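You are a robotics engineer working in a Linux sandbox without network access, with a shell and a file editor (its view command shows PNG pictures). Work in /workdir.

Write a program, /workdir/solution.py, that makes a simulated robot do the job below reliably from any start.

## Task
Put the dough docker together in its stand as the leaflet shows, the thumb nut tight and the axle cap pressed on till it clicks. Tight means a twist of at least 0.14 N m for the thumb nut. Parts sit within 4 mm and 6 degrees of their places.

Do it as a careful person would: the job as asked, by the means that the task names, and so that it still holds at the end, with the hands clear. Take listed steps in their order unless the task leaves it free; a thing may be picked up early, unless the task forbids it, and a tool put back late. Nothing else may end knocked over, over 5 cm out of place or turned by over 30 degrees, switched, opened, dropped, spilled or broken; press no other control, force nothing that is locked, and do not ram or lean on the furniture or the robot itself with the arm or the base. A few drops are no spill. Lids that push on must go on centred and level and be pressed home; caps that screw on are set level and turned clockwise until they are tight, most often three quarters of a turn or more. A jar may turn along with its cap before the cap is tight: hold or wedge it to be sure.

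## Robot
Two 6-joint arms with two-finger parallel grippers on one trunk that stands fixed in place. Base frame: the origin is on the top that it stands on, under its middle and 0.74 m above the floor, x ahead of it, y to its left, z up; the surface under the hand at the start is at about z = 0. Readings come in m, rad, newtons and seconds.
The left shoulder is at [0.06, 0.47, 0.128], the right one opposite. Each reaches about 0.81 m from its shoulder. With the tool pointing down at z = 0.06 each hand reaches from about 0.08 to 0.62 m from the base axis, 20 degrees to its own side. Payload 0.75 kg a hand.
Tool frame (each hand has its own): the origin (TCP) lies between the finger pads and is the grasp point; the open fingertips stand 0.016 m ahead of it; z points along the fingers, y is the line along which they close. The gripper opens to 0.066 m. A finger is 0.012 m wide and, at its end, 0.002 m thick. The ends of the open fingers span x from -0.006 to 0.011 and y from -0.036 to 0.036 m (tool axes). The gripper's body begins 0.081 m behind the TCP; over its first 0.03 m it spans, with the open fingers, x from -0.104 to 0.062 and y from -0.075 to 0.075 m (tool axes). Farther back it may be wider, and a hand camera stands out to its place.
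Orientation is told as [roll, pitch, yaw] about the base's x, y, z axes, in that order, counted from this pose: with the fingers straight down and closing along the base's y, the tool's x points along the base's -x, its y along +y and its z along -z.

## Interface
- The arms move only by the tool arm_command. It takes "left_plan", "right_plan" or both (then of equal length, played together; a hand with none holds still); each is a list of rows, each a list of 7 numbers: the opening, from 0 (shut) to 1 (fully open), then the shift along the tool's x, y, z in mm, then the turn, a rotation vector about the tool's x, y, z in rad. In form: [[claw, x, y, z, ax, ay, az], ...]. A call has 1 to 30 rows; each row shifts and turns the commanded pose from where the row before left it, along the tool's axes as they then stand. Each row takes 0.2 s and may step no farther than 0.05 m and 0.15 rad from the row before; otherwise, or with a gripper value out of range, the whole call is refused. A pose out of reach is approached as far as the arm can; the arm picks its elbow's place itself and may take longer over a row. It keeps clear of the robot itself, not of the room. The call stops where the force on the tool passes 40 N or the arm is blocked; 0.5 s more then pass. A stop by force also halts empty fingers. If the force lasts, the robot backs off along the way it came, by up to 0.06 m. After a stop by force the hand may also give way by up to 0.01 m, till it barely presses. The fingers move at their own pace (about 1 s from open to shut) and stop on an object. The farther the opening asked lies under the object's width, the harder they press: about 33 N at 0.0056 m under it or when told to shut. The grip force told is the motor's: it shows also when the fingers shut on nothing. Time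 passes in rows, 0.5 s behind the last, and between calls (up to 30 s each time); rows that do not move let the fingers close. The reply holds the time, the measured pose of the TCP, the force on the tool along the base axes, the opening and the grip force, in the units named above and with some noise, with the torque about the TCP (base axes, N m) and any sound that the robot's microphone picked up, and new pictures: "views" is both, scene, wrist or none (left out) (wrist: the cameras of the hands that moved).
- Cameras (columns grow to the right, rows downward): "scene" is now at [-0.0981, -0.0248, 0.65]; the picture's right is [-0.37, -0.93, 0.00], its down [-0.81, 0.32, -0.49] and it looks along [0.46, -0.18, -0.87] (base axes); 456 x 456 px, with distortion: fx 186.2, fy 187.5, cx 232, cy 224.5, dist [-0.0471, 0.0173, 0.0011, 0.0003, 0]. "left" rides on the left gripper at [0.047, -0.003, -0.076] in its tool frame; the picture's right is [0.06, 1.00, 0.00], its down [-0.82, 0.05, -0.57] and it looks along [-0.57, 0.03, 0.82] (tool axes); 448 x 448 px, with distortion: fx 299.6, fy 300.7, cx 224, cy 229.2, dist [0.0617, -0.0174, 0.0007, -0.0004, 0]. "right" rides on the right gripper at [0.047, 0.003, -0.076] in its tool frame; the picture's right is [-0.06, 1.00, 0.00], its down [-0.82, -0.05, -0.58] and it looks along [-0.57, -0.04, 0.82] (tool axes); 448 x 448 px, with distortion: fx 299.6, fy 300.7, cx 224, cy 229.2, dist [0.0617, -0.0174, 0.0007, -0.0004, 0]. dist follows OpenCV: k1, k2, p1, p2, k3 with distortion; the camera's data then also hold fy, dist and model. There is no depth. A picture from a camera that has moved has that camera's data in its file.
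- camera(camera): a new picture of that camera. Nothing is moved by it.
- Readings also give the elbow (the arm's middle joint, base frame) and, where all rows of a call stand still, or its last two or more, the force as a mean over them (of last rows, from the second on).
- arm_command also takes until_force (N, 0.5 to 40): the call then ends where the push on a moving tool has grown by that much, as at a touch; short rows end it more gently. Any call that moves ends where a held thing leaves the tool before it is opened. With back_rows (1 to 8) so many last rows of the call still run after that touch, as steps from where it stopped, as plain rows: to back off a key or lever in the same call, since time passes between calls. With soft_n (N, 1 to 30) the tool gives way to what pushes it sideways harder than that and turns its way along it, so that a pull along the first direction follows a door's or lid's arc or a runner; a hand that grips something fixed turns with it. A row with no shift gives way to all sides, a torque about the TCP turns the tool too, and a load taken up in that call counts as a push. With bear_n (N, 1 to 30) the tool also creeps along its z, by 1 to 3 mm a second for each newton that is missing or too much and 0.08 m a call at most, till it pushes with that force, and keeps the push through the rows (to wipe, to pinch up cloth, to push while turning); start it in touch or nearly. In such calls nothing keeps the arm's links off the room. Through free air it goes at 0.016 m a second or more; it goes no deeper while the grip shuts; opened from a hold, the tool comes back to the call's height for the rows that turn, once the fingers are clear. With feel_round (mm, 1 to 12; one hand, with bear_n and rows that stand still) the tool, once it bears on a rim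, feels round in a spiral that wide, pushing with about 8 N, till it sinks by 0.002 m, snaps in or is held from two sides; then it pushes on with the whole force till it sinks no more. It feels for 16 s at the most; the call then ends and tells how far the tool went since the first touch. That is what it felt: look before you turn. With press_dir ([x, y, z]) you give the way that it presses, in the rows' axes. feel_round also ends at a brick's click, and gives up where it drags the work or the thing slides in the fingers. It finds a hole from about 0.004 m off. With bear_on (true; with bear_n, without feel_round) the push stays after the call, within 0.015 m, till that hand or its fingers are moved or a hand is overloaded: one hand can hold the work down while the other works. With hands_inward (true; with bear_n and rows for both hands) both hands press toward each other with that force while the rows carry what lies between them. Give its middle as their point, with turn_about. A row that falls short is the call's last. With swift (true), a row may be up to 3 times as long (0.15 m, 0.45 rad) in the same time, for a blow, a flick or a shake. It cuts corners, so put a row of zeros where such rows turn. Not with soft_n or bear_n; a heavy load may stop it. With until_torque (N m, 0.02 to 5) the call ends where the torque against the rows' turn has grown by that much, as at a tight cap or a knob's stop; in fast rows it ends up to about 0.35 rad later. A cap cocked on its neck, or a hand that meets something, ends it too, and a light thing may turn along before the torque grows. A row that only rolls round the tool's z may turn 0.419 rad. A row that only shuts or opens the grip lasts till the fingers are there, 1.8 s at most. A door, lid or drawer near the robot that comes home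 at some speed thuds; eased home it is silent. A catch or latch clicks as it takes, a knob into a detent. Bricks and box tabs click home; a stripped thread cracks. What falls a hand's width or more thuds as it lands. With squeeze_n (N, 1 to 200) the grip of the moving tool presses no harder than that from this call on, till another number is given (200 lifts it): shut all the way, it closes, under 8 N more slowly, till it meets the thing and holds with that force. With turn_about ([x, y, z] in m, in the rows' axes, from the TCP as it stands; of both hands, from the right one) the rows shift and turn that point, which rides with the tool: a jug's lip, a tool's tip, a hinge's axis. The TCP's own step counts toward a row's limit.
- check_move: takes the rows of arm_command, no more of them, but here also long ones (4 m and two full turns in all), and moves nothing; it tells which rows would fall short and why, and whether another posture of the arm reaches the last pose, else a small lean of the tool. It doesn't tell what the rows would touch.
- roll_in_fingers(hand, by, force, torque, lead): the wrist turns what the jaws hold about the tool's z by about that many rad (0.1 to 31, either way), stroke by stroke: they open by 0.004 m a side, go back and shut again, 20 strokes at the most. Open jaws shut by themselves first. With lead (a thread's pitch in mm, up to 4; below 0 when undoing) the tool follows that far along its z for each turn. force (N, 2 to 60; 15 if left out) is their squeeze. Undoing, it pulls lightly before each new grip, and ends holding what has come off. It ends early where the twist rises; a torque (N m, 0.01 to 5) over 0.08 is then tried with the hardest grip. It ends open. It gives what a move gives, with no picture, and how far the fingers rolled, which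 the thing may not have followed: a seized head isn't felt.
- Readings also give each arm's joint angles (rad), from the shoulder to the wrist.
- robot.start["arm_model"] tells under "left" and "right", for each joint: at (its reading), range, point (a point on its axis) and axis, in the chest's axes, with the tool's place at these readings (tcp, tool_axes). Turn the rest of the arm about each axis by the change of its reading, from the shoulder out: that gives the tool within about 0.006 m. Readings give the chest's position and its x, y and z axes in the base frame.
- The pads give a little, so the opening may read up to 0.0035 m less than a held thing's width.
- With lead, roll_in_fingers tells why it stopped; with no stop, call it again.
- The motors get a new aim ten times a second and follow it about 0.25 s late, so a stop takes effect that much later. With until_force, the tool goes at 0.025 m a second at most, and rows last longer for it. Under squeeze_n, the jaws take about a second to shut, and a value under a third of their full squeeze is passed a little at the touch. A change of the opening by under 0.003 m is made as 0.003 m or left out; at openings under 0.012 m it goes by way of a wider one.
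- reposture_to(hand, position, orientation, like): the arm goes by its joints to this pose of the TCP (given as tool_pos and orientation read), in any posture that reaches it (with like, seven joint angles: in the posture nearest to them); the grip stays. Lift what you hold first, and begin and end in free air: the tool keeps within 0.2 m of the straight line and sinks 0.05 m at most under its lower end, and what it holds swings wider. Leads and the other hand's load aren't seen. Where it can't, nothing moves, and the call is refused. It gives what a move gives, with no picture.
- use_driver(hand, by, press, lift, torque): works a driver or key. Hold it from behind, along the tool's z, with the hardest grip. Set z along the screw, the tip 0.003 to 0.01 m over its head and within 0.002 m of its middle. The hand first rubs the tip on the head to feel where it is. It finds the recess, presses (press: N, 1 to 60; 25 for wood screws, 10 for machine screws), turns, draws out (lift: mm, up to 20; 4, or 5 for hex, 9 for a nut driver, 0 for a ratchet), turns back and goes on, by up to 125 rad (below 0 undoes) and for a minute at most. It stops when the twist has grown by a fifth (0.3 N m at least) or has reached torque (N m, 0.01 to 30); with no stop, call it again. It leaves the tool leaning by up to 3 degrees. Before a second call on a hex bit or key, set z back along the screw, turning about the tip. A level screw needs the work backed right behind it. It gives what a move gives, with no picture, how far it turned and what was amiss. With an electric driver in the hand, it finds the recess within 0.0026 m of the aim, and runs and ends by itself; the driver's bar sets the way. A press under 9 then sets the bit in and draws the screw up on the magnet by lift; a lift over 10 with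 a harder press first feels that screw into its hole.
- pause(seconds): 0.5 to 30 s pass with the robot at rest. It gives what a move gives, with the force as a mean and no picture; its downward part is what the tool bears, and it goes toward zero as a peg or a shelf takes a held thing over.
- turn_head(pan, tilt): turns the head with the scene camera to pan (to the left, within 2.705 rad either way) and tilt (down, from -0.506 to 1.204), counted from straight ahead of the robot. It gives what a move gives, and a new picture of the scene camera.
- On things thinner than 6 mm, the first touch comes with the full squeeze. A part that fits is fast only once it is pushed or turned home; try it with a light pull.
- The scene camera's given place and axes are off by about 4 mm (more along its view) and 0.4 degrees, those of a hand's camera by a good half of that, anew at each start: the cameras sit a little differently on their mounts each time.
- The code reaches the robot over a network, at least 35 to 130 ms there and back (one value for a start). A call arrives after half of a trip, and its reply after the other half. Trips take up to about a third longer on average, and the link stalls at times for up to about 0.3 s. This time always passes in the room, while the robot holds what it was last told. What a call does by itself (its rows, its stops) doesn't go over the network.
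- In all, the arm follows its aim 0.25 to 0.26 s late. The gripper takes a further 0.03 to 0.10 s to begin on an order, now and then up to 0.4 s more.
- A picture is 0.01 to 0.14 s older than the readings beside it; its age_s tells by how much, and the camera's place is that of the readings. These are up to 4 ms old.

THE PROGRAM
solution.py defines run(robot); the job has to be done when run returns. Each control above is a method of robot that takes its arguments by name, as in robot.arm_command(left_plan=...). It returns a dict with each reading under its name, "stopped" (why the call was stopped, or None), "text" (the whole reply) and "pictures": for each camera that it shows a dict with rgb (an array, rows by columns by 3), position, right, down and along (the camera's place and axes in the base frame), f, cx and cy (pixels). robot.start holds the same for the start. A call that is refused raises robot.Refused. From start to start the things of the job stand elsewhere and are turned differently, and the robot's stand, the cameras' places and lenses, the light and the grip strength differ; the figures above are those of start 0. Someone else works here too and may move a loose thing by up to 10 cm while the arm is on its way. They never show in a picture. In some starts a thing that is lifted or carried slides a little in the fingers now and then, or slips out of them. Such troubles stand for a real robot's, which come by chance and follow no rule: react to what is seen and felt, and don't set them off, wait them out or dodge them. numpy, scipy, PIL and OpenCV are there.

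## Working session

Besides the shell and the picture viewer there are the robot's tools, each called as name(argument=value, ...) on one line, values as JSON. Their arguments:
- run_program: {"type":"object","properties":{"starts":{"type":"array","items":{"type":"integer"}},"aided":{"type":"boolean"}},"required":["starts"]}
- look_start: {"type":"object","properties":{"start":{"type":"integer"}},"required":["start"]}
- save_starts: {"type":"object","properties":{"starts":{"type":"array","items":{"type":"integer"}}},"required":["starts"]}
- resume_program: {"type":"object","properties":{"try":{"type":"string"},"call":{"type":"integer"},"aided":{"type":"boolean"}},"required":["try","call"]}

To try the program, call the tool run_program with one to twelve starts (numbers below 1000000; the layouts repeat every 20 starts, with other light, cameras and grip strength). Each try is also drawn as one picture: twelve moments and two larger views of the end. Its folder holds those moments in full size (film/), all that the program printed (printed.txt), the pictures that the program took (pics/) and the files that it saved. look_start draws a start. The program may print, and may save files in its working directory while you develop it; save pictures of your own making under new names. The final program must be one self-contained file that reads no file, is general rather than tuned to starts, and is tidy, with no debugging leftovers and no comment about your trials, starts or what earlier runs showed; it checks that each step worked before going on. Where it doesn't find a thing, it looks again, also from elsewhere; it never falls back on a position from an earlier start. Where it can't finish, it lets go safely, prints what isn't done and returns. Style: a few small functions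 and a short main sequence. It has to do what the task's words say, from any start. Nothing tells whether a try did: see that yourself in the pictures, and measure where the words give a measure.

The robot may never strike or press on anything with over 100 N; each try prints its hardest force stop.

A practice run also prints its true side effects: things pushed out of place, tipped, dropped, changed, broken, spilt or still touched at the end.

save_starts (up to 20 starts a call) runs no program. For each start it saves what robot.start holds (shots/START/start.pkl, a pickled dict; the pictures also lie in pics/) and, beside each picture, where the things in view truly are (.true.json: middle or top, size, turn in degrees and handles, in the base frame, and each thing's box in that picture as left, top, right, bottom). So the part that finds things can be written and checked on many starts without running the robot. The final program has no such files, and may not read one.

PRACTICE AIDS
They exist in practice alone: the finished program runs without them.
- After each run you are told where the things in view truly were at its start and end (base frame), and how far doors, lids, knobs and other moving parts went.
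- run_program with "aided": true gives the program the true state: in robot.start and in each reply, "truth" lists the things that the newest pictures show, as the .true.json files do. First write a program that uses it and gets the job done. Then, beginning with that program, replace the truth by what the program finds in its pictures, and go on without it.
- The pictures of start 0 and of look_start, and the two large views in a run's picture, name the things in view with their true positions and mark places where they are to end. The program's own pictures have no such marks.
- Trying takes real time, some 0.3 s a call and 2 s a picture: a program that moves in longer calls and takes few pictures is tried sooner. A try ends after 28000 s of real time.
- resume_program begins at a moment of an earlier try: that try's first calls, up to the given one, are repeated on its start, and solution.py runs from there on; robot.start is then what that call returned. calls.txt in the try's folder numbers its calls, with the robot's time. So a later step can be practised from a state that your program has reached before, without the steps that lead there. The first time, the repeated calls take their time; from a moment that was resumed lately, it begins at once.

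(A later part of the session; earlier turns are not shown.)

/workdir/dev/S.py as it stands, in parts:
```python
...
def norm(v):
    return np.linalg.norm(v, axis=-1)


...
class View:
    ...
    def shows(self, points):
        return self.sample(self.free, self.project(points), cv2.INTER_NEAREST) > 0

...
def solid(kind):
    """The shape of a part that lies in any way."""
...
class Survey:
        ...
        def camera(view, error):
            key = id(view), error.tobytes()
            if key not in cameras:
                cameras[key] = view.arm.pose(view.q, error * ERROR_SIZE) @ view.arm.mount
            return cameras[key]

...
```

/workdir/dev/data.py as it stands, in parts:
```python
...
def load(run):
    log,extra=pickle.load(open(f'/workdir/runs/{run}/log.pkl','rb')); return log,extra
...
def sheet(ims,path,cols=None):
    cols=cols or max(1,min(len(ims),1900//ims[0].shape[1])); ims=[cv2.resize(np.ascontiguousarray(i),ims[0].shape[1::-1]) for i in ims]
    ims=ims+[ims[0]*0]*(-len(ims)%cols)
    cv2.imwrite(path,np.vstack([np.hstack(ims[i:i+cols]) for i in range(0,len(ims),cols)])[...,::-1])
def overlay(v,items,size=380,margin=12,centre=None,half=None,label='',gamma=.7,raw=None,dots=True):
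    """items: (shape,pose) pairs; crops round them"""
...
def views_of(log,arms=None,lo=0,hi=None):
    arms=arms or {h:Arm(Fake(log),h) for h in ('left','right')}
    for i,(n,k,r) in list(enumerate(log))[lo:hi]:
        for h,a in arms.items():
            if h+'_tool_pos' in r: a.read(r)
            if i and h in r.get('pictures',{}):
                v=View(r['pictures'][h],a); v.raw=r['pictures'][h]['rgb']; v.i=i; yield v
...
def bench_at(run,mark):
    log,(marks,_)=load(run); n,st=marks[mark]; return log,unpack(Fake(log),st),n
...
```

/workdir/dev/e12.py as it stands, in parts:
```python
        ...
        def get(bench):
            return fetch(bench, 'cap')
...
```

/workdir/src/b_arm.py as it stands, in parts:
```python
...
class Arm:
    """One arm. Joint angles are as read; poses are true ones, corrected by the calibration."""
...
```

run_program(starts=[1,3,6,8,9,10], aided=true)

```text
start 1: the program ran to its end; ended at 381 s after 176 calls; force stops 1, the hardest at 41 N; side effects: none; picture: runs/024_start1/film.png
truly, at the start (base frame, m): docker frame middle [0.319, -0.054, 0.024], turned -90.0 degrees; end disc middle [0.26, -0.25, 0.025], turned -90.0 degrees; pin wheel middle [0.145, 0.212, 0.026], turned -90.0 degrees; spacer middle [0.135, -0.255, 0.025], turned -90.0 degrees; pin wheel middle [0.145, 0.122, 0.026], turned -90.0 degrees; spacer middle [0.135, -0.318, 0.025], turned -90.0 degrees; pin wheel middle [0.235, 0.212, 0.026], turned -90.0 degrees; spacer middle [0.195, -0.255, 0.025], turned -90.0 degrees; pin wheel middle [0.235, 0.122, 0.026], turned -90.0 degrees; spacer middle [0.195, -0.318, 0.025], turned -90.0 degrees; pin wheel middle [0.315, 0.167, 0.026], turned -90.0 degrees; end disc middle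 [0.26, -0.322, 0.025], turned -90.0 degrees; thumb nut middle [0.383, -0.234, 0.019], turned 124.0 degrees; axle cap middle [0.391, -0.313, 0.021], turned 108.0 degrees; docker stand middle [0.17, -0.08, 0.064], turned -90.0 degrees; dough docker leaflet middle [0.54, -0.05, 0.133], turned -91.0 degrees
truly, at the end (base frame, m): docker frame middle [0.167, -0.094, 0.11], turned -89.0 degrees; end disc middle [0.26, -0.25, 0.025], turned -90.0 degrees; pin wheel middle [0.145, 0.212, 0.026], turned -90.0 degrees; spacer middle [0.135, -0.255, 0.025], turned -90.0 degrees; pin wheel middle [0.145, 0.122, 0.026], turned -90.0 degrees; spacer middle [0.135, -0.318, 0.025], turned -90.0 degrees; pin wheel middle [0.235, 0.212, 0.026], turned -90.0 degrees; spacer middle [0.195, -0.255, 0.025], turned -90.0 degrees; pin wheel middle [0.235, 0.122, 0.026], turned -90.0 degrees; spacer middle [0.195, -0.318, 0.025], turned -90.0 degrees; pin wheel middle [0.315, 0.167, 0.026], turned -90.0 degrees; end disc middle [0.26, -0.322, 0.025], turned -90.0 degrees; thumb nut middle [0.383, -0.234, 0.019], turned 125.0 degrees; axle cap middle [0.16, -0.005, 0.194], turned 108.0 degrees; docker stand middle [0.17, -0.08, 0.064], turned -90.0 degrees; docker drying board middle [0.255, -0.05, 0.014], turned -90.0 degrees
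.005, 0.194], 3) frame ([0.167, -0.094, 0.11], 3) 0.0
  [167] stopped: stopped in row 14 (right hand): the force on the tool passed its limit at 41 N (the readings are fro
   press [  0.  -0. -32.] [1.5, 2.2, 5.2] [  2. -58. -37.   8.  -9.   1.]
tips 32 False [-1.7  0.5  6.6] axis [ 0.022 -0.033  0.999] cap ([0.16, -0.005, 0.194], 3) frame ([0.167, -0.094, 0.11], 3) 0.0
looked [-42.3  34.2  26.9] axis [ 0.37  -0.279  0.886] cap ([0.16, -0.005, 0.194], 3) frame ([0.167, -0.094, 0.11], 3) 0.0496
=============================================================================================================================================================================================================================================================================================================================================================================================================================================================================================================================================================================================================================================================================================================================================================================================================================================================================================================================================================================================================================================================================================================================================================================================================================================================================================================================================================================================================================================================================================================================================================================================================================================================================================================================================================================================================================================================================================================================================================================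===================================================================================================

start 3: the program ran to its end; ended at 424 s after 204 calls; force stops 2, the hardest at 40 N; side effects: none; picture: runs/024_start3/film.png
truly, at the start (base frame, m): docker frame middle [0.369, -0.104, 0.024], turned -90.0 degrees; end disc middle [0.31, -0.3, 0.025], turned -90.0 degrees; pin wheel middle [0.195, 0.162, 0.026], turned -90.0 degrees; spacer middle [0.185, -0.305, 0.025], turned -90.0 degrees; pin wheel middle [0.195, 0.072, 0.026], turned -90.0 degrees; spacer middle [0.185, -0.368, 0.025], turned -90.0 degrees; pin wheel middle [0.285, 0.162, 0.026], turned -90.0 degrees; spacer middle [0.245, -0.305, 0.025], turned -90.0 degrees; pin wheel middle [0.285, 0.072, 0.026], turned -90.0 degrees; spacer middle [0.245, -0.368, 0.025], turned -90.0 degrees; pin wheel middle [0.365, 0.117, 0.026], turned -90.0 degrees; end disc middle [0.31, -0.372, 0.025], turned -90.0 degrees; thumb nut middle [0.365, -0.288, 0.019], turned -83.0 degrees; axle cap middle [0.516, -0.367, 0.009], turned 98.0 degrees; docker stand middle [0.22, -0.13, 0.064], turned -90.0 degrees; docker drying board middle [0.305, -0.1, 0.014], turned -90.0 degrees
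truly, at the end (base frame, m): docker frame middle [0.218, -0.145, 0.11], turned -89.0 degrees; end disc middle [0.31, -0.3, 0.025], turned -90.0 degrees; pin wheel middle [0.195, 0.162, 0.026], turned -90.0 degrees; spacer middle [0.185, -0.305, 0.025], turned -90.0 degrees; pin wheel middle [0.195, 0.072, 0.026], turned -90.0 degrees; spacer middle [0.185, -0.368, 0.025], turned -90.0 degrees; pin wheel middle [0.285, 0.162, 0.026], turned -90.0 degrees; spacer middle [0.245, -0.305, 0.025], turned -90.0 degrees; pin wheel middle [0.285, 0.072, 0.026], turned -90.0 degrees; spacer middle [0.245, -0.368, 0.025], turned -90.0 degrees; pin wheel middle [0.365, 0.117, 0.026], turned -90.0 degrees; end disc middle [0.31, -0.372, 0.025], turned -90.0 degrees; thumb nut middle [0.365, -0.288, 0.019], turned -83.0 degrees; axle cap middle [0.214, -0.056, 0.195], turned 168.0 degrees; docker stand middle [0.219, -0.13, 0.064], turned -90.0 degrees; docker drying board middle [0.305, -0.1, 0.014], turned -90.0 degrees
 0.195], 0) frame ([0.219, -0.145, 0.11], 0) 0.0
  [195] stopped: stopped in row 13 (right hand): the force on the tool passed its limit at 40 N (the readings are fro
   press [ -0.   0. -32.] [-1.9, -5.1, -2.5] [  2. -57. -36.   3.  -4.   2.]
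tips 32 False [-7.7  0.3  7.7] axis [-0.006  0.     1.   ] cap ([0.215, -0.056, 0.195], 1) frame ([0.218, -0.145, 0.11], 1) 0.0
looked [-28.8  44.1  26.3] axis [ 0.269 -0.368  0.89 ] cap ([0.214, -0.056, 0.195], 1) frame ([0.218, -0.145, 0.11], 1) 0.0498
================================================================================================================================================================================================================================================================================================================================================================================================================================================================================================================================================================================================================================================================================================================================================================================================================================================================================================================================================================================================================================================================================================================================================================================================================================================================================================================================================================================================================================================================================================================================================================================================================================================================================================================================================================================================================================================================================================================================================================================================================================================================================

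start 6: the program ran to its end; ended at 393 s after 154 calls; force stops 0; side effects: none; picture: runs/024_start6/film.png
truly, at the start (base frame, m): docker frame middle [0.319, -0.054, 0.024], turned -90.0 degrees; end disc middle [0.26, -0.25, 0.025], turned -90.0 degrees; pin wheel middle [0.145, 0.212, 0.026], turned -90.0 degrees; spacer middle [0.135, -0.255, 0.025], turned -90.0 degrees; pin wheel middle [0.145, 0.122, 0.026], turned -90.0 degrees; spacer middle [0.135, -0.318, 0.025], turned -90.0 degrees; pin wheel middle [0.235, 0.212, 0.026], turned -90.0 degrees; spacer middle [0.195, -0.255, 0.025], turned -90.0 degrees; pin wheel middle [0.235, 0.122, 0.026], turned -90.0 degrees; spacer middle [0.195, -0.318, 0.025], turned -90.0 degrees; pin wheel middle [0.315, 0.167, 0.026], turned -90.0 degrees; end disc middle [0.26, -0.322, 0.025], turned -90.0 degrees; thumb nut middle [0.335, -0.184, 0.019], turned -32.0 degrees; axle cap middle [0.445, -0.267, 0.01], turned -164.0 degrees; docker stand middle [0.17, -0.08, 0.064], turned -90.0 degrees; dough docker leaflet middle [0.545, -0.05, 0.133], turned -90.0 degrees
truly, at the end (base frame, m): docker frame middle [0.17, -0.095, 0.11], turned -90.0 degrees; end disc middle [0.26, -0.25, 0.025], turned -90.0 degrees; pin wheel middle [0.145, 0.212, 0.026], turned -90.0 degrees; spacer middle [0.135, -0.255, 0.025], turned -90.0 degrees; pin wheel middle [0.145, 0.122, 0.026], turned -90.0 degrees; spacer middle [0.135, -0.318, 0.025], turned -90.0 degrees; pin wheel middle [0.235, 0.212, 0.026], turned -90.0 degrees; spacer middle [0.195, -0.255, 0.025], turned -90.0 degrees; pin wheel middle [0.235, 0.122, 0.026], turned -90.0 degrees; spacer middle [0.195, -0.318, 0.025], turned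 -90.0 degrees; pin wheel middle [0.315, 0.167, 0.026], turned -90.0 degrees; end disc middle [0.26, -0.322, 0.025], turned -90.0 degrees; thumb nut middle [0.335, -0.184, 0.019], turned -32.0 degrees; axle cap middle [0.445, -0.267, 0.01], turned -164.0 degrees; docker drying board middle [0.255, -0.05, 0.014], turned -90.0 degrees; docker stand middle [0.17, -0.08, 0.064], turned -90.0 degrees
ution.py", line 1454, in persist
    raise last
  File "solution.py", line 1449, in persist
    return step(bench, *arguments)
  File "solution.py", line 1513, in get
    return fetch(bench, 'cap')
  File "solution.py", line 1250, in fetch
    arm = pick(bench, kind, min(poses, key=lambda pose: norm(pose.p - bench.by_reach(pose.p)[0].shoulder)))
  File "solution.py", line 1191, in pick
    raise Failed(f'there is no room to take the {kind}')
<run_path>.Failed: there is no room to take the cap

==============================================================================================================================================================================================================================================================================================================================================================================================================================================================================================================================================================================================================================================================================================================================================================================================================================================================================================================================================================================================================================================================================================================================================================================================================================================================================================================================================================================================================================================================================================================================================================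==================================================================================================================================================================================================================================================================================================================================================================================================================================================================================================================

start 8: the program ran to its end; ended at 299 s after 131 calls; force stops 0; side effects: none; picture: runs/024_start8/film.png
truly, at the start (base frame, m): docker frame middle [0.319, -0.054, 0.024], turned -90.0 degrees; end disc middle [0.26, -0.25, 0.025], turned -90.0 degrees; pin wheel middle [0.145, 0.212, 0.026], turned -90.0 degrees; spacer middle [0.135, -0.255, 0.025], turned -90.0 degrees; pin wheel middle [0.145, 0.122, 0.026], turned -90.0 degrees; spacer middle [0.135, -0.318, 0.025], turned -90.0 degrees; pin wheel middle [0.235, 0.212, 0.026], turned -90.0 degrees; spacer middle [0.195, -0.255, 0.025], turned -90.0 degrees; pin wheel middle [0.235, 0.122, 0.026], turned -90.0 degrees; spacer middle [0.195, -0.318, 0.025], turned -90.0 degrees; pin wheel middle [0.315, 0.167, 0.026], turned -90.0 degrees; end disc middle [0.26, -0.322, 0.025], turned -90.0 degrees; thumb nut middle [0.322, -0.231, 0.019], turned -34.0 degrees; axle cap middle [0.365, -0.414, 0.009], turned 178.0 degrees; docker stand middle [0.17, -0.08, 0.064], turned -90.0 degrees; docker drying board middle [0.255, -0.05, 0.014], turned -90.0 degrees
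truly, at the end (base frame, m): docker frame middle [0.167, -0.094, 0.11], turned -89.0 degrees; end disc middle [0.26, -0.25, 0.025], turned -90.0 degrees; pin wheel middle [0.145, 0.212, 0.026], turned -90.0 degrees; spacer middle [0.135, -0.255, 0.025], turned -90.0 degrees; pin wheel middle [0.145, 0.122, 0.026], turned -90.0 degrees; spacer middle [0.135, -0.318, 0.025], turned -90.0 degrees; pin wheel middle [0.235, 0.212, 0.026], turned -90.0 degrees; spacer middle [0.195, -0.255, 0.025], turned -90.0 degrees; pin wheel middle [0.235, 0.122, 0.026], turned -90.0 degrees; spacer middle [0.195, -0.318, 0.025], turned -90.0 degrees; pin wheel middle [0.315, 0.167, 0.026], turned -90.0 degrees; end disc middle [0.26, -0.322, 0.025], turned -90.0 degrees; thumb nut middle [0.322, -0.231, 0.019], turned -34.0 degrees; axle cap middle [0.16, -0.006, 0.194], turned -176.0 degrees; docker stand middle [0.17, -0.08, 0.064], turned -90.0 degrees; docker drying board middle [0.255, -0.05, 0.014], turned -90.0 degrees
 2]); say('pressed %d %s' % (f, click))
  File "solution.py", line 249, in press
    reply = self.follow(list(between(self.q, aim, 14)[1:]), rest=3, until_force=40)
  File "solution.py", line 194, in follow
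    return self.send(rows + [np.zeros(6)] * rest, **options)
           ~~~~~~~~~^^^^^^^^^^^^^^^^^^^^^^^^^^^^^^^^^^^^^^^^
  File "solution.py", line 179, in send
    raise Failed(reply['stopped'].split(';')[0])
<run_path>.Failed: stopped in row 12 (right hand): the held thing left the tool

================================================================================================================================================================================================================================================================================================================================================================================================================================================================================================================================================================================================================================================================================================================================================================================================================================================================================================================================================================================================================================================================================================================================================================================================================================================================================================================================================================================================================================================================================================================================================================================================================================================================================================================================================================================================================================================================================================================================================================================================================================================================================

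start 9: the program ran to its end; ended at 346 s after 158 calls; force stops 0; side effects: none; picture: runs/024_start9/film.png
truly, at the start (base frame, m): docker frame middle [0.319, -0.054, 0.024], turned -90.0 degrees; end disc middle [0.26, -0.25, 0.025], turned -90.0 degrees; pin wheel middle [0.145, 0.212, 0.026], turned -90.0 degrees; spacer middle [0.135, -0.255, 0.025], turned -90.0 degrees; pin wheel middle [0.145, 0.122, 0.026], turned -90.0 degrees; spacer middle [0.135, -0.318, 0.025], turned -90.0 degrees; pin wheel middle [0.235, 0.212, 0.026], turned -90.0 degrees; spacer middle [0.195, -0.255, 0.025], turned -90.0 degrees; pin wheel middle [0.235, 0.122, 0.026], turned -90.0 degrees; spacer middle [0.195, -0.318, 0.025], turned -90.0 degrees; pin wheel middle [0.315, 0.167, 0.026], turned -90.0 degrees; end disc middle [0.26, -0.322, 0.025], turned -90.0 degrees; thumb nut middle [0.394, -0.265, 0.019], turned -68.0 degrees; axle cap middle [0.349, -0.395, 0.009], turned 161.0 degrees
truly, at the end (base frame, m): docker frame middle [0.167, -0.093, 0.11], turned -89.0 degrees; end disc middle [0.26, -0.25, 0.025], turned -90.0 degrees; pin wheel middle [0.145, 0.212, 0.026], turned -90.0 degrees; spacer middle [0.135, -0.255, 0.025], turned -90.0 degrees; pin wheel middle [0.145, 0.122, 0.026], turned -90.0 degrees; spacer middle [0.135, -0.318, 0.025], turned -90.0 degrees; pin wheel middle [0.235, 0.212, 0.026], turned -90.0 degrees; spacer middle [0.195, -0.255, 0.025], turned -90.0 degrees; pin wheel middle [0.235, 0.122, 0.026], turned -90.0 degrees; spacer middle [0.195, -0.318, 0.025], turned -90.0 degrees; pin wheel middle [0.315, 0.167, 0.026], turned -90.0 degrees; end disc middle [0.26, -0.322, 0.025], turned -90.0 degrees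; thumb nut middle [0.394, -0.265, 0.019], turned -68.0 degrees; axle cap middle [0.16, -0.005, 0.194], turned 139.0 degrees; docker stand middle [0.17, -0.08, 0.064], turned -90.0 degrees; docker drying board middle [0.255, -0.05, 0.014], turned -90.0 degrees
 2]); say('pressed %d %s' % (f, click))
  File "solution.py", line 249, in press
    reply = self.follow(list(between(self.q, aim, 14)[1:]), rest=3, until_force=40)
  File "solution.py", line 194, in follow
    return self.send(rows + [np.zeros(6)] * rest, **options)
           ~~~~~~~~~^^^^^^^^^^^^^^^^^^^^^^^^^^^^^^^^^^^^^^^^
  File "solution.py", line 179, in send
    raise Failed(reply['stopped'].split(';')[0])
<run_path>.Failed: stopped in row 14 (right hand): the held thing left the tool

========================================================================================================================================================================================================================================================================================================================================================================================================================================================================================================================================================================================================================================================================================================================================================================================================================================================================================================================================================================================================================================================================================================================================================================================================================================================================================================================================================================================================================================================================================================================================================================================================================================================================================================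========================================================================================================================================================================================================================================================================================================================================================================

start 10: the program ran to its end; ended at 388 s after 154 calls; force stops 0; side effects: none; picture: runs/024_start10/film.png
truly, at the start (base frame, m): docker frame middle [0.319, -0.054, 0.024], turned -90.0 degrees; end disc middle [0.26, -0.25, 0.025], turned -90.0 degrees; pin wheel middle [0.145, 0.212, 0.026], turned -90.0 degrees; spacer middle [0.135, -0.255, 0.025], turned -90.0 degrees; pin wheel middle [0.145, 0.122, 0.026], turned -90.0 degrees; spacer middle [0.135, -0.318, 0.025], turned -90.0 degrees; pin wheel middle [0.235, 0.212, 0.026], turned -90.0 degrees; spacer middle [0.195, -0.255, 0.025], turned -90.0 degrees; pin wheel middle [0.235, 0.122, 0.026], turned -90.0 degrees; spacer middle [0.195, -0.318, 0.025], turned -90.0 degrees; pin wheel middle [0.315, 0.167, 0.026], turned -90.0 degrees; end disc middle [0.26, -0.322, 0.025], turned -90.0 degrees; thumb nut middle [0.338, -0.266, 0.019], turned -46.0 degrees; axle cap middle [0.44, -0.216, 0.01], turned -21.0 degrees
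truly, at the end (base frame, m): docker frame middle [0.17, -0.095, 0.11], turned -90.0 degrees; end disc middle [0.26, -0.25, 0.025], turned -90.0 degrees; pin wheel middle [0.145, 0.212, 0.026], turned -90.0 degrees; spacer middle [0.135, -0.255, 0.025], turned -90.0 degrees; pin wheel middle [0.145, 0.122, 0.026], turned -90.0 degrees; spacer middle [0.135, -0.318, 0.025], turned -90.0 degrees; pin wheel middle [0.235, 0.212, 0.026], turned -90.0 degrees; spacer middle [0.195, -0.255, 0.025], turned -90.0 degrees; pin wheel middle [0.235, 0.122, 0.026], turned -90.0 degrees; spacer middle [0.195, -0.318, 0.025], turned -90.0 degrees; pin wheel middle [0.315, 0.167, 0.026], turned -90.0 degrees; end disc middle [0.26, -0.322, 0.025], turned -90.0 degrees; thumb nut middle [0.338, -0.266, 0.019], turned -46.0 degrees; axle cap middle [0.44, -0.216, 0.01], turned -21.0 degrees; docker drying board middle [0.255, -0.05, 0.014], turned -90.0 degrees; docker stand middle [0.17, -0.08, 0.064], turned -90.0 degrees
ution.py", line 1454, in persist
    raise last
  File "solution.py", line 1449, in persist
    return step(bench, *arguments)
  File "solution.py", line 1513, in get
    return fetch(bench, 'cap')
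  File "solution.py", line 1250, in fetch
    arm = pick(bench, kind, min(poses, key=lambda pose: norm(pose.p - bench.by_reach(pose.p)[0].shoulder)))
  File "solution.py", line 1191, in pick
    raise Failed(f'there is no room to take the {kind}')
<run_path>.Failed: there is no room to take the cap

================================================================================================================================================================================================================================================================================================================================================================================================================================================================================================================================================================================================================================================================================================================================================================================================================================================================================================================================================================================================================================================================================================================================================================================================================================================================================================================================================================================================================================================================================================================================================================================================================================================================================================================================================================================================================================================================================================================================================================================================================================================================================
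```

```bash
cd /workdir; for s in 1 3 8 9; do echo "#### $s"; awk '/mark frame/{f=1} f' runs/024_start$s/printed.txt | grep -v '^===' | grep -v '^  File\|^    ' | cut -c1-170; done; for s in 6 10; do grep -a "locate\|FAILED" runs/024_start$s/printed.txt | head -5; done
```

```text
#### 1
mark frame 97 t=235
 pick cap right lean 0.01 seen 0.95 colour 1.00 [ 0.2  0.3 -0.1]
  off [-0.7  0.7  0.8]
  load [ 0.2 -0.1  0.1] [ 0. -0. -0.] share 0.95 0.95
mark cap 112 t=260
  tip [-1.2  1.1  0.3] 0.67
  load [ 0.1 -0.   0. ] [-0. -0.  0.] share 1.00 1.00
before [ 0.9 -0.6  1.7] axis [-0.004 -0.002  1.   ] cap ([0.169, -0.005, 0.206], 1) frame ([0.17, -0.094, 0.11], 1) 0.0169
crept [-0.6  0.1 -7.8] axis [-0.005 -0.002  1.   ] cap ([0.168, -0.005, 0.196], 1) frame ([0.17, -0.094, 0.11], 1) 0.0169
  [126] heard: snap
   press [ 0. -0. -6.] [1.0, 5.7, 16.9] [ 3. -9. -7.  5. -3. -2.]
pressed 6 False [-3.2  2.7 -5.8] axis [ 0.003 -0.013  1.   ] cap ([0.165, -0.002, 0.198], 1) frame ([0.168, -0.092, 0.114], 2) 0.0169
   press [  0.  -0. -12.] [-1.3, -4.0, 15.3] [  1. -19.  -9.   6.  -2.  -0.]
pressed 12 False [-5.2  3.  -8.8] axis [ 0.014 -0.01   1.   ] cap ([0.163, -0.002, 0.195], 2) frame ([0.168, -0.092, 0.112], 2) 0.0169
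   press [  0.  -0. -18.] [-0.4, 5.6, 26.1] [  4. -33.  -6.   5.  -9.   1.]
pressed 18 False [ -8.5   3.  -13.9] axis [ 0.025 -0.001  1.   ] cap ([0.16, -0.002, 0.195], 3) frame ([0.167, -0.092, 0.112], 3) 0.0168
   press [  0.  -0. -24.] [0.7, 0.3, 17.1] [  2. -19.  -4.   2. -10.   1.]
pressed 24 False [ -9.5   2.  -32.5] axis [0.036 0.035 0.999] cap ([0.16, -0.002, 0.195], 4) frame ([0.167, -0.092, 0.112], 3) 0.0121
   press [  0.  -0. -30.] [0.6, 5.4, 23.4] [ -0. -33.  -6.   6. -24.  -1.]
pressed 30 False [ -8.9   5.  -52. ] axis [0.048 0.044 0.998] cap ([0.162, 0.001, 0.195], 3) frame ([0.167, -0.092, 0.114], 3) 0.0071
risen [-8.9  4.7  8.7] axis [0.051 0.062 0.997] cap ([0.161, -0.004, 0.194], 3) frame ([0.167, -0.093, 0.11], 3) 0.0301
looked [-40.6  31.9  22.3] axis [ 0.373 -0.28   0.885] cap ([0.161, -0.004, 0.194], 3) frame ([0.167, -0.093, 0.11], 3) 0.0502
mark on 150 t=333
over [-1.3  0.4 20.8] axis [-0.005 -0.012  1.   ] cap ([0.161, -0.004, 0.194], 3) frame ([0.167, -0.093, 0.11], 3) 0.0
crept [-0.9  0.7  7.2] axis [-0.006 -0.008  1.   ] cap ([0.161, -0.004, 0.194], 3) frame ([0.167, -0.093, 0.11], 3) 0.0
   press [  0.  -0. -12.] [2.3, 12.0, 26.4] [ -3. -31.  -1.   6. -14.  -3.]
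tips 12 False [-0.1 -0.5  7.3] axis [ 0.003 -0.02   1.   ] cap ([0.16, -0.005, 0.194], 3) frame ([0.167, -0.094, 0.11], 3) 0.0
   press [  0.  -0. -24.] [2.4, 13.5, 36.4] [ -1. -47. -23.   7.  -7.  -2.]
tips 24 False [-0.4 -0.4  7.7] axis [ 0.012 -0.028  1.   ] cap ([0.16, -0.005, 0.194], 3) frame ([0.167, -0.094, 0.11], 3) 0.0
  [167] stopped: stopped in row 14 (right hand): the force on the tool passed its limit at 41 N (the readings are fro
   press [  0.  -0. -32.] [1.5, 2.2, 5.2] [  2. -58. -37.   8.  -9.   1.]
tips 32 False [-1.7  0.5  6.6] axis [ 0.022 -0.033  0.999] cap ([0.16, -0.005, 0.194], 3) frame ([0.167, -0.094, 0.11], 3) 0.0
looked [-42.3  34.2  26.9] axis [ 0.37  -0.279  0.886] cap ([0.16, -0.005, 0.194], 3) frame ([0.167, -0.094, 0.11], 3) 0.0496
#### 3
mark frame 96 t=226
 pick cap right lean 0.95 seen 0.93 colour 1.00 [-0.   0.2 -0. ]
  off [0.6 0.2 0.2]
 put down cap [ 354.5 -163.5   31.6] [ 13.4  13.4 -89.7]
 locate cap [ 352. -159.   29.] [ 354.6 -158.2   29.4] [0. 0. 0.] share 0.94 colour 1.00 3
 pick cap right lean 0.01 seen 1.00 colour 1.00 [0.2 0.3 0. ]
  off [-1.1  0.2 -1. ]
  load [-0.1 -0.2  0.1] [0.1 0.  0. ] share 1.00 1.00
mark cap 141 t=308
  tip [ 1.5 -0.7  0.4] 0.59
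  load [ 0.1 -0.   0.2] [ 0.1 -0.   0. ] share 1.00 1.00
before [ 0.2 -0.   2. ] axis [ 0.003 -0.001  1.   ] cap ([0.221, -0.056, 0.206], 1) frame ([0.22, -0.144, 0.11], 0) 0.0168
crept [-0.4  0.2 -7.9] axis [-0.003 -0.001  1.   ] cap ([0.22, -0.056, 0.196], 1) frame ([0.22, -0.144, 0.11], 0) 0.0168
  [155] heard: snap
   press [-0.  0. -6.] [0.2, 1.5, 15.7] [  2. -10.  -3.  -1.  -7.   3.]
pressed 6 False [-1.2  1.8 -7.5] axis [-0.01  -0.007  1.   ] cap ([0.22, -0.054, 0.196], 0) frame ([0.22, -0.143, 0.112], 0) 0.0168
   press [ -0.   0. -12.] [1.8, 4.2, 22.1] [ -1. -19. -11.   6.  -1.   1.]
pressed 12 False [-3.7  2.2 -8.6] axis [ 0.001 -0.008  1.   ] cap ([0.217, -0.054, 0.196], 1) frame ([0.219, -0.143, 0.111], 1) 0.0168
   press [ -0.   0. -18.] [2.2, 6.9, 26.7] [  1. -30. -13.   4.  -5.  -1.]
pressed 18 False [ -5.7   1.6 -11.6] axis [ 0.005 -0.005  1.   ] cap ([0.215, -0.054, 0.195], 1) frame ([0.218, -0.143, 0.11], 2) 0.0172
   press [ -0.   0. -24.] [1.2, 5.1, 18.6] [  4. -13.  -4.   4.  -1.  -1.]
pressed 24 False [ -9.9  -2.3 -31.4] axis [0.025 0.046 0.999] cap ([0.21, -0.055, 0.195], 3) frame ([0.217, -0.144, 0.11], 3) 0.0132
   press [ -0.   0. -30.] [6.2, 11.2, 18.0] [ -5. -17. -18. -18. -23.  -1.]
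pressed 30 False [ -0.2  -1.5 -51.1] axis [0.005 0.069 0.998] cap ([0.222, -0.056, 0.196], 1) frame ([0.22, -0.145, 0.111], 1) 0.0073
risen [-1.1 -2.2  7.3] axis [0.015 0.091 0.996] cap ([0.221, -0.056, 0.195], 1) frame ([0.22, -0.145, 0.11], 1) 0.0304
looked [-29.6  43.   23. ] axis [ 0.265 -0.368  0.891] cap ([0.221, -0.056, 0.195], 1) frame ([0.22, -0.145, 0.11], 1) 0.0502
mark on 179 t=381
over [ 0.4 -0.1 18.5] axis [-0.011 -0.002  1.   ] cap ([0.221, -0.056, 0.195], 1) frame ([0.22, -0.145, 0.11], 1) 0.0
crept [0.5 0.7 8. ] axis [-0.013 -0.007  1.   ] cap ([0.221, -0.056, 0.195], 1) frame ([0.22, -0.145, 0.11], 1) 0.0
   press [ -0.   0. -12.] [-0.1, 0.4, 19.9] [  3. -21. -14.   2.   1.   3.]
tips 12 False [-3.7 -0.   9.2] axis [-0.008 -0.001  1.   ] cap ([0.218, -0.056, 0.195], 0) frame ([0.219, -0.145, 0.11], 0) 0.0
  [193] stopped: stopped in row 14 (right hand): the force on the tool passed its limit at 40 N (the readings are fro
   press [ -0.   0. -24.] [-2.6, -6.4, -2.8] [ -1. -40. -27.   1.  -4.  -0.]
tips 24 False [-4.8  0.2  7.9] axis [-0.006  0.001  1.   ] cap ([0.217, -0.056, 0.195], 0) frame ([0.219, -0.145, 0.11], 0) 0.0
  [195] stopped: stopped in row 13 (right hand): the force on the tool passed its limit at 40 N (the readings are fro
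   press [ -0.   0. -32.] [-1.9, -5.1, -2.5] [  2. -57. -36.   3.  -4.   2.]
tips 32 False [-7.7  0.3  7.7] axis [-0.006  0.     1.   ] cap ([0.215, -0.056, 0.195], 1) frame ([0.218, -0.145, 0.11], 1) 0.0
looked [-28.8  44.1  26.3] axis [ 0.269 -0.368  0.89 ] cap ([0.214, -0.056, 0.195], 1) frame ([0.218, -0.145, 0.11], 1) 0.0498
#### 8
mark frame 97 t=234
 pick cap right lean 0.80 seen 0.82 colour 1.00 [-0.8  0.1 -1.2]
  off [0.  0.3 0.3]
  load [-0.3  0.1 -0.1] [ 0.  -0.1  0. ] share 0.96 0.96
mark cap 111 t=259
  tip [-0.2  0.7  1. ] 0.49
  load [ 0.3  0.  -0. ] [-0.  -0.1 -0. ] share 0.84 0.87
before [ 0.3 -1.2  0.4] axis [0.007 0.003 1.   ] cap ([0.171, -0.006, 0.205], 2) frame ([0.171, -0.094, 0.11], 0) 0.0168
crept [-0.1  0.2 -6.7] axis [-0.003  0.002  1.   ] cap ([0.171, -0.005, 0.198], 1) frame ([0.171, -0.094, 0.11], 0) 0.0168
  [125] heard: snap
   press [ 0. -0. -6.] [0.9, 6.4, 10.8] [  4.  -9.  -9.  32.  -6. -10.]
pressed 6 False [-2.4 -0.6 -8.6] axis [-0.028  0.004  1.   ] cap ([0.168, -0.006, 0.197], 1) frame ([0.17, -0.094, 0.111], 1) 0.0168
   press [  0.  -0. -12.] [1.3, 14.2, 16.4] [  6. -21. -20.  39.  -6.   5.]
pressed 12 False [ -2.   -6.1 -15.3] axis [-0.066  0.035  0.997] cap ([0.167, -0.006, 0.195], 1) frame ([0.17, -0.095, 0.11], 1) 0.0163
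  [131] stopped: stopped in row 12 (right hand): the held thing left the tool; the commanded pose is now the measured
call last):
<run_path>.Failed: stopped in row 12 (right hand): the held thing left the tool

#### 9
mark frame 96 t=226
 pick cap right lean 2.45 seen 0.48 colour 1.00 [-0.6  0.3  0.2]
  off [ 0.3 -0.  -0.6]
 put down cap [ 308.6 -148.1   21.3] [ 33.  124.1 -98.4]
 locate cap [ 305. -136.   29.] [ 305.6 -143.6   21.9] [ 67.2  70.  -67.8] share 0.89 colour 1.00 3
 pick cap right lean 0.80 seen 0.95 colour 1.00 [-0.  -0.1 -0. ]
  off [0.4 2.  1.2]
  load [0.1 0.  0.1] [0.  0.2 0. ] share 1.00 1.00
mark cap 141 t=312
  tip [-1.1 -0.6 -0.1] 0.63
  load [0.2 0.  0.1] [-0.   0.2  0. ] share 0.90 0.90
before [0.1 0.5 1.8] axis [-0.003  0.     1.   ] cap ([0.169, -0.005, 0.206], 0) frame ([0.17, -0.094, 0.11], 1) 0.0168
crept [-0.2 -0.1 -8.6] axis [0.002 0.008 1.   ] cap ([0.168, -0.005, 0.196], 0) frame ([0.17, -0.094, 0.11], 1) 0.0168
  [155] heard: snap
   press [ 0.  0. -6.] [3.2, 10.0, 18.6] [  7. -20.  -4.  47. -13.   4.]
pressed 6 False [ 1.4 -1.1 -9.6] axis [-0.04   0.013  0.999] cap ([0.17, -0.006, 0.195], 1) frame ([0.17, -0.095, 0.11], 0) 0.0168
  [158] stopped: stopped in row 14 (right hand): the held thing left the tool; the commanded pose is now the measured
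call last):
<run_path>.Failed: stopped in row 14 (right hand): the held thing left the tool

 locate nut [ 338. -187.   26.] [ 337.9 -187.6   25.8] [0. 0. 0.] share 0.55 colour 1.00 3
 locate cap [ 438. -273.   29.] [ 452.  -275.5    2.3] [ 58.2 134.1 -26.7] share 0.64 colour 1.00 3
FAILED there is no room to take the cap
 locate cap [ 432. -279.   29.] [ 451.8 -275.4    2.2] [ 57.4 133.7 -25. ] share 0.70 colour 1.00 3
FAILED there is no room to take the cap
 locate nut [ 341. -270.   26.] [ 342.5 -268.4   25.5] [0. 0. 0.] share 0.62 colour 1.00 3
 locate cap [ 433. -226.   29.] [ 447.2 -218.7    0.8] [-57.3 147.4  -1. ] share 0.68 colour 1.00 3
FAILED there is no room to take the cap
 locate cap [ 427. -231.   29.] [ 447.5 -218.     0.3] [-57.8 147.5   0.7] share 0.80 colour 1.00 3
FAILED there is no room to take the cap
```

```bash
cd /workdir
python3 - <<'E'
import json,glob
for s in range(20):
    T={}
    for f in glob.glob(f'/workdir/shots/{s}/pics/*.true.json'):
        d=json.load(open(f))
        for t in (d if isinstance(d,list) else d.get('things',d)): T[t['name']]=t
    l=T.get('dough docker leaflet'); st=T.get('docker stand') or T.get('docker frame'); c=T.get('axle cap')
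    print(s, l and (l['centre'],l['size'],l['yaw'],l['tilt']), st['name'][7:],st['centre'], c and (c['centre'],c['tilt']))
E
cat > tmp/a7.py <<'E'
import sys; sys.path.insert(0,'dev')
from data import *
ims=[]
for run in ('024_start6','024_start10'):
    log,b,n=bench_at(run,'frame')
    pose=[p for k,p in b.loose if k=='cap'][0]
    V=[v for v in views_of(log,{'left':b.left,'right':b.right},n)][:12]
    V=[v for v in V if norm(v.camera.p-pose.p)<.27 and v.shows(pose.p[None])[0]][-4:]
    ims+=[overlay(v,[(solid('cap'),pose)],size=470,half=70,label=v.i) for v in V]
sheet(ims,'tmp/a.png',4)
E
python3 tmp/a7.py
```

```text
0 None stand [0.22, -0.13, 0.064] ([0.453, -0.367, 0.021], 0)
1 ([0.54, -0.05, 0.133], [0.42, 0.193, 0.265], -91.0, 0) stand [0.17, -0.08, 0.064] ([0.391, -0.313, 0.021], 0)
2 None stand [0.17, -0.08, 0.064] ([0.401, -0.296, 0.021], 0)
3 None stand [0.22, -0.13, 0.064] ([0.516, -0.367, 0.009], 89)
4 None stand [0.22, -0.13, 0.064] ([0.44, -0.375, 0.021], 0)
5 None frame [0.319, -0.054, 0.024] ([0.306, -0.355, 0.021], 0)
6 ([0.545, -0.05, 0.133], [0.42, 0.193, 0.265], -90.0, 0) stand [0.17, -0.08, 0.064] ([0.445, -0.267, 0.01], 139)
7 None frame [0.319, -0.054, 0.024] ([0.373, -0.338, 0.021], 0)
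8 None stand [0.17, -0.08, 0.064] ([0.365, -0.414, 0.009], 90)
9 None frame [0.319, -0.054, 0.024] ([0.349, -0.395, 0.009], 180)
10 None frame [0.319, -0.054, 0.024] ([0.44, -0.216, 0.01], 160)
11 None stand [0.17, -0.08, 0.064] ([0.38, -0.358, 0.021], 0)
12 None stand [0.22, -0.08, 0.064] ([0.416, -0.327, 0.021], 0)
13 None stand [0.17, -0.08, 0.064] ([0.303, -0.297, 0.021], 0)
14 None stand [0.22, -0.13, 0.064] ([0.325, -0.429, 0.009], 90)
15 None frame [0.319, -0.054, 0.024] ([0.344, -0.358, 0.021], 0)
16 None stand [0.17, -0.08, 0.064] ([0.346, -0.348, 0.021], 0)
17 None stand [0.17, -0.08, 0.064] ([0.37, -0.335, 0.021], 0)
18 None stand [0.17, -0.08, 0.064] ([0.372, -0.317, 0.021], 0)
19 None stand [0.17, -0.08, 0.064] ([0.209, -0.357, 0.021], 0)
```

View /workdir/tmp/a.png

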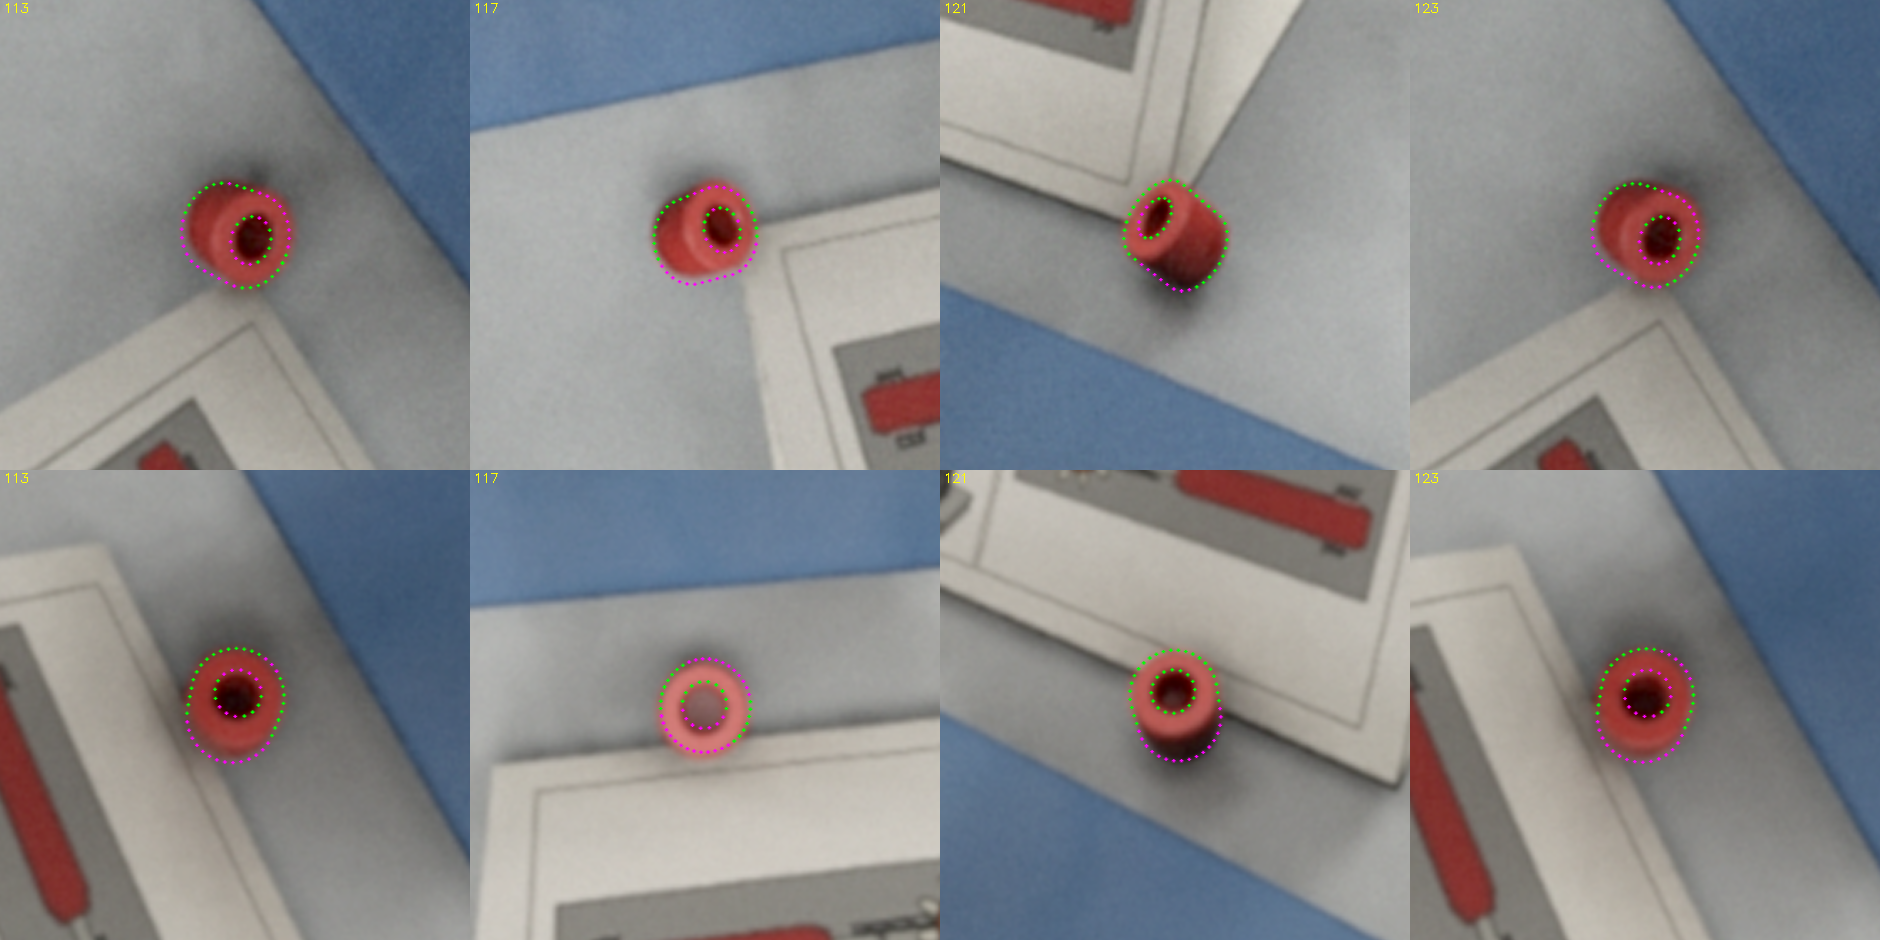

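```bash
cd /workdir; python3 - <<'E'
import pickle
t0=None
for s in (1,3,6,8,9,10):
    log,_=pickle.load(open(f'/workdir/runs/024_start{s}/log.pkl','rb'))
    R=[r['real'] for n,k,r in log[1:]]
    t0=t0 or R[0][0]
    pic=[r['real'][1]-r['real'][0] for n,k,r in log[1:] if r.get('pictures')]
    print(s,'begin %.0f end %.0f'%(R[0][0]-t0,R[-1][1]-t0),'in calls %.0f'%sum(b-a for a,b in R),'pics',len(pic),'%.0f'%sum(pic),'compute %.0f'%sum(R[i+1][0]-R[i][1] for i in range(len(R)-1)), 'sim',log[-1][2]['time'])
E
awk '/mark frame/{exit} {print}' runs/024_start3/printed.txt | cut -c1-200; grep -h "^held\|^stand\|^seated\|^gap\|^grip" runs/024_start{1,6,8,9,10}/printed.txt | cut -c1-200
```

```text
1 begin 0 end 304 in calls 287 pics 58 80 compute 17 sim 380.5
3 begin -30 end 312 in calls 325 pics 63 86 compute 17 sim 423.9
6 begin -29 end 235 in calls 240 pics 59 76 compute 24 sim 392.7
8 begin -28 end 211 in calls 223 pics 43 63 compute 16 sim 299.1
9 begin 1 end 246 in calls 229 pics 47 64 compute 17 sim 345.8
10 begin -28 end 233 in calls 237 pics 59 75 compute 24 sim 388.0
survey 0.10942277203163042 11 [ 224.3 -132.4   23.7] [ 0.   0.  -0.4] [293.1 -17.9  24.1] [ 0.3 90.  -0.4]
 locate nut [ 368. -292.   26.] [ 368.7 -290.7   25. ] [0. 0. 0.] share 0.66 colour 1.00 3
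 locate cap [ 506. -370.   29.] [ 510.6 -372.8    8.7] [ 122.3    7.8 -124.8] share 0.91 colour 1.00 3
grip [-10.6 -88.6  79.8] [-79.6  70.1 -57.5] frame [293.1 -17.9  24.1] [ 0.3 90.  -0.4] [291.8 -17.2  24.1] [ 0.3 90.  -0.3] 0.5409836065573771 33
off [-0.5 -1.7 -2. ] [ 0.2  0.  -0.1]
gap 0.0231
held [224.1 -57.1  55.4] [-0.3  0.  -0.3] [223.4 -56.9  56.2] [ 0.1 -0.3 -0.1] 0.6903914590747331 194 3
stand [ 224.3 -132.4   23.7] [ 0.   0.  -0.4] [ 224.3 -132.2   23.7] [ 0.   0.  -0.5] 0.6789473684210526 129
at [-0.5 -0.  14.7] [0.2 0.2 0.1] [-1.2, 2.9, 0.8]
at [-0.4  0.1  2.8] [-0.1  0.1  0.3] [-1.7, 1.4, 2.4]
seated [0.4 0.7 2.2] [ 0.3 -0.3  0.1] 0.7708333333333334 185 [ 224.4 -132.5   23.8] [ 0.   0.  -0.3] 0.7043010752688172
grip [ -10.5 -106.8   79.8] [-84.7  57.3 -43.6] frame [244.2  35.9  24.1] [ 0.1 90.  -0.1] [243.3  37.4  24.1] [-0.1 90.   0.1] 0.5714285714285714 40
gap 0.0229
held [176.3  -5.3  55.6] [-0.3 -0.2  0.1] [174.2  -5.3  57.1] [-0.6 -0.2  0.4] 0.7263157894736842 207 3
stand [176.7 -79.4  23.4] [0.  0.  0.1] [176.5 -79.6  23.8] [ 0.   0.  -0.1] 0.7282051282051282 142
seated [0.4 0.5 0.9] [ 0.  -0.8  0.3] 0.7916666666666666 190 [176.9 -79.6  23.8] [0. 0. 0.] 0.7814207650273224
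grip [ -10.5 -106.8   79.8] [-84.7  57.3 -43.6] frame [240.5  33.2  24.1] [-0.1 90.   0.1] [240.   35.6  24.1] [-0.1 89.9 -0. ] 0.4857142857142857 34
gap 0.023
held [173.3  -6.6  56.7] [ 0.1  0.  -0.3] [176.5  -5.4  56.2] [-0.1 -1.9 -0.1] 0.6955017301038062 201 3
stand [172.3 -80.8  23.4] [ 0.   0.  -0.2] [172.6 -80.5  23.7] [ 0.   0.  -0.1] 0.6544502617801047 125
seated [-0.4 -0.8  1.2] [-0.3 -0.5  0.3] 0.75 180 [172.4 -80.   23.8] [ 0.   0.  -0.2] 0.7336956521739131
grip [ -10.5 -106.8   79.8] [-84.7  57.3 -43.6] frame [236.7  34.9  24.3] [ 0.  89.9 -0.2] [235.8  36.2  24.3] [-0.2 89.9 -0. ] 0.5428571428571428 38
gap 0.023
held [169.8  -5.3  53.7] [-0.3 -0.1 -0.1] [171.1  -7.   50.7] [-0.6 -0.3  0.3] 0.7062937062937062 202 3
stand [168.6 -80.   23.5] [ 0.   0.  -0.3] [168.5 -80.1  23.8] [ 0.   0.  -0.2] 0.6770833333333334 130
seated [1.  0.1 0.9] [-0.3 -0.4  0.3] 0.8291666666666667 199 [168.5 -79.8  23.8] [ 0.   0.  -0.3] 0.7688172043010753
grip [ -10.5 -106.8   79.8] [-84.7  57.3 -43.6] frame [239.8  34.   24.2] [-0.  89.9 -0.1] [238.6  34.9  24.2] [-0.2 89.9  0. ] 0.547945205479452 40
gap 0.023
held [172.5  -6.7  55. ] [-0.  -0.2  0. ] [172.5  -6.8  55.4] [-0.3 -0.1  0. ] 0.698961937716263 202 3
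stand [172.1 -81.2  23.5] [ 0.   0.  -0.1] [171.6 -80.4  23.9] [ 0.   0.  -0.3] 0.6102564102564103 119
seated [0.5 0.3 1.8] [ 0.1 -0.3  0.1] 0.7833333333333333 188 [171.9 -80.9  24.2] [ 0.  0. -0.] 0.7759562841530054
grip [ -10.5 -106.8   79.8] [-84.7  57.3 -43.6] frame [244.1  33.3  24. ] [ 0.3 90.  -0.3] [243.8  34.6  24.1] [ 0.6 90.  -0.6] 0.5797101449275363 40
gap 0.0232
held [175.3  -5.8  55.8] [-0.3  0.4 -0.4] [174.1  -5.6  54.6] [-0.7  0.4  0. ] 0.7157534246575342 209 3
stand [175.8 -81.1  23.9] [ 0.   0.  -0.3] [175.5 -80.8  24.2] [ 0.   0.  -0.5] 0.7357512953367875 142
seated [ 0.7 -0.3  2. ] [-0.1 -0.3 -0.1] 0.7958333333333333 191 [175.8 -80.9  24.3] [ 0.   0.  -0.3] 0.7365591397849462
```

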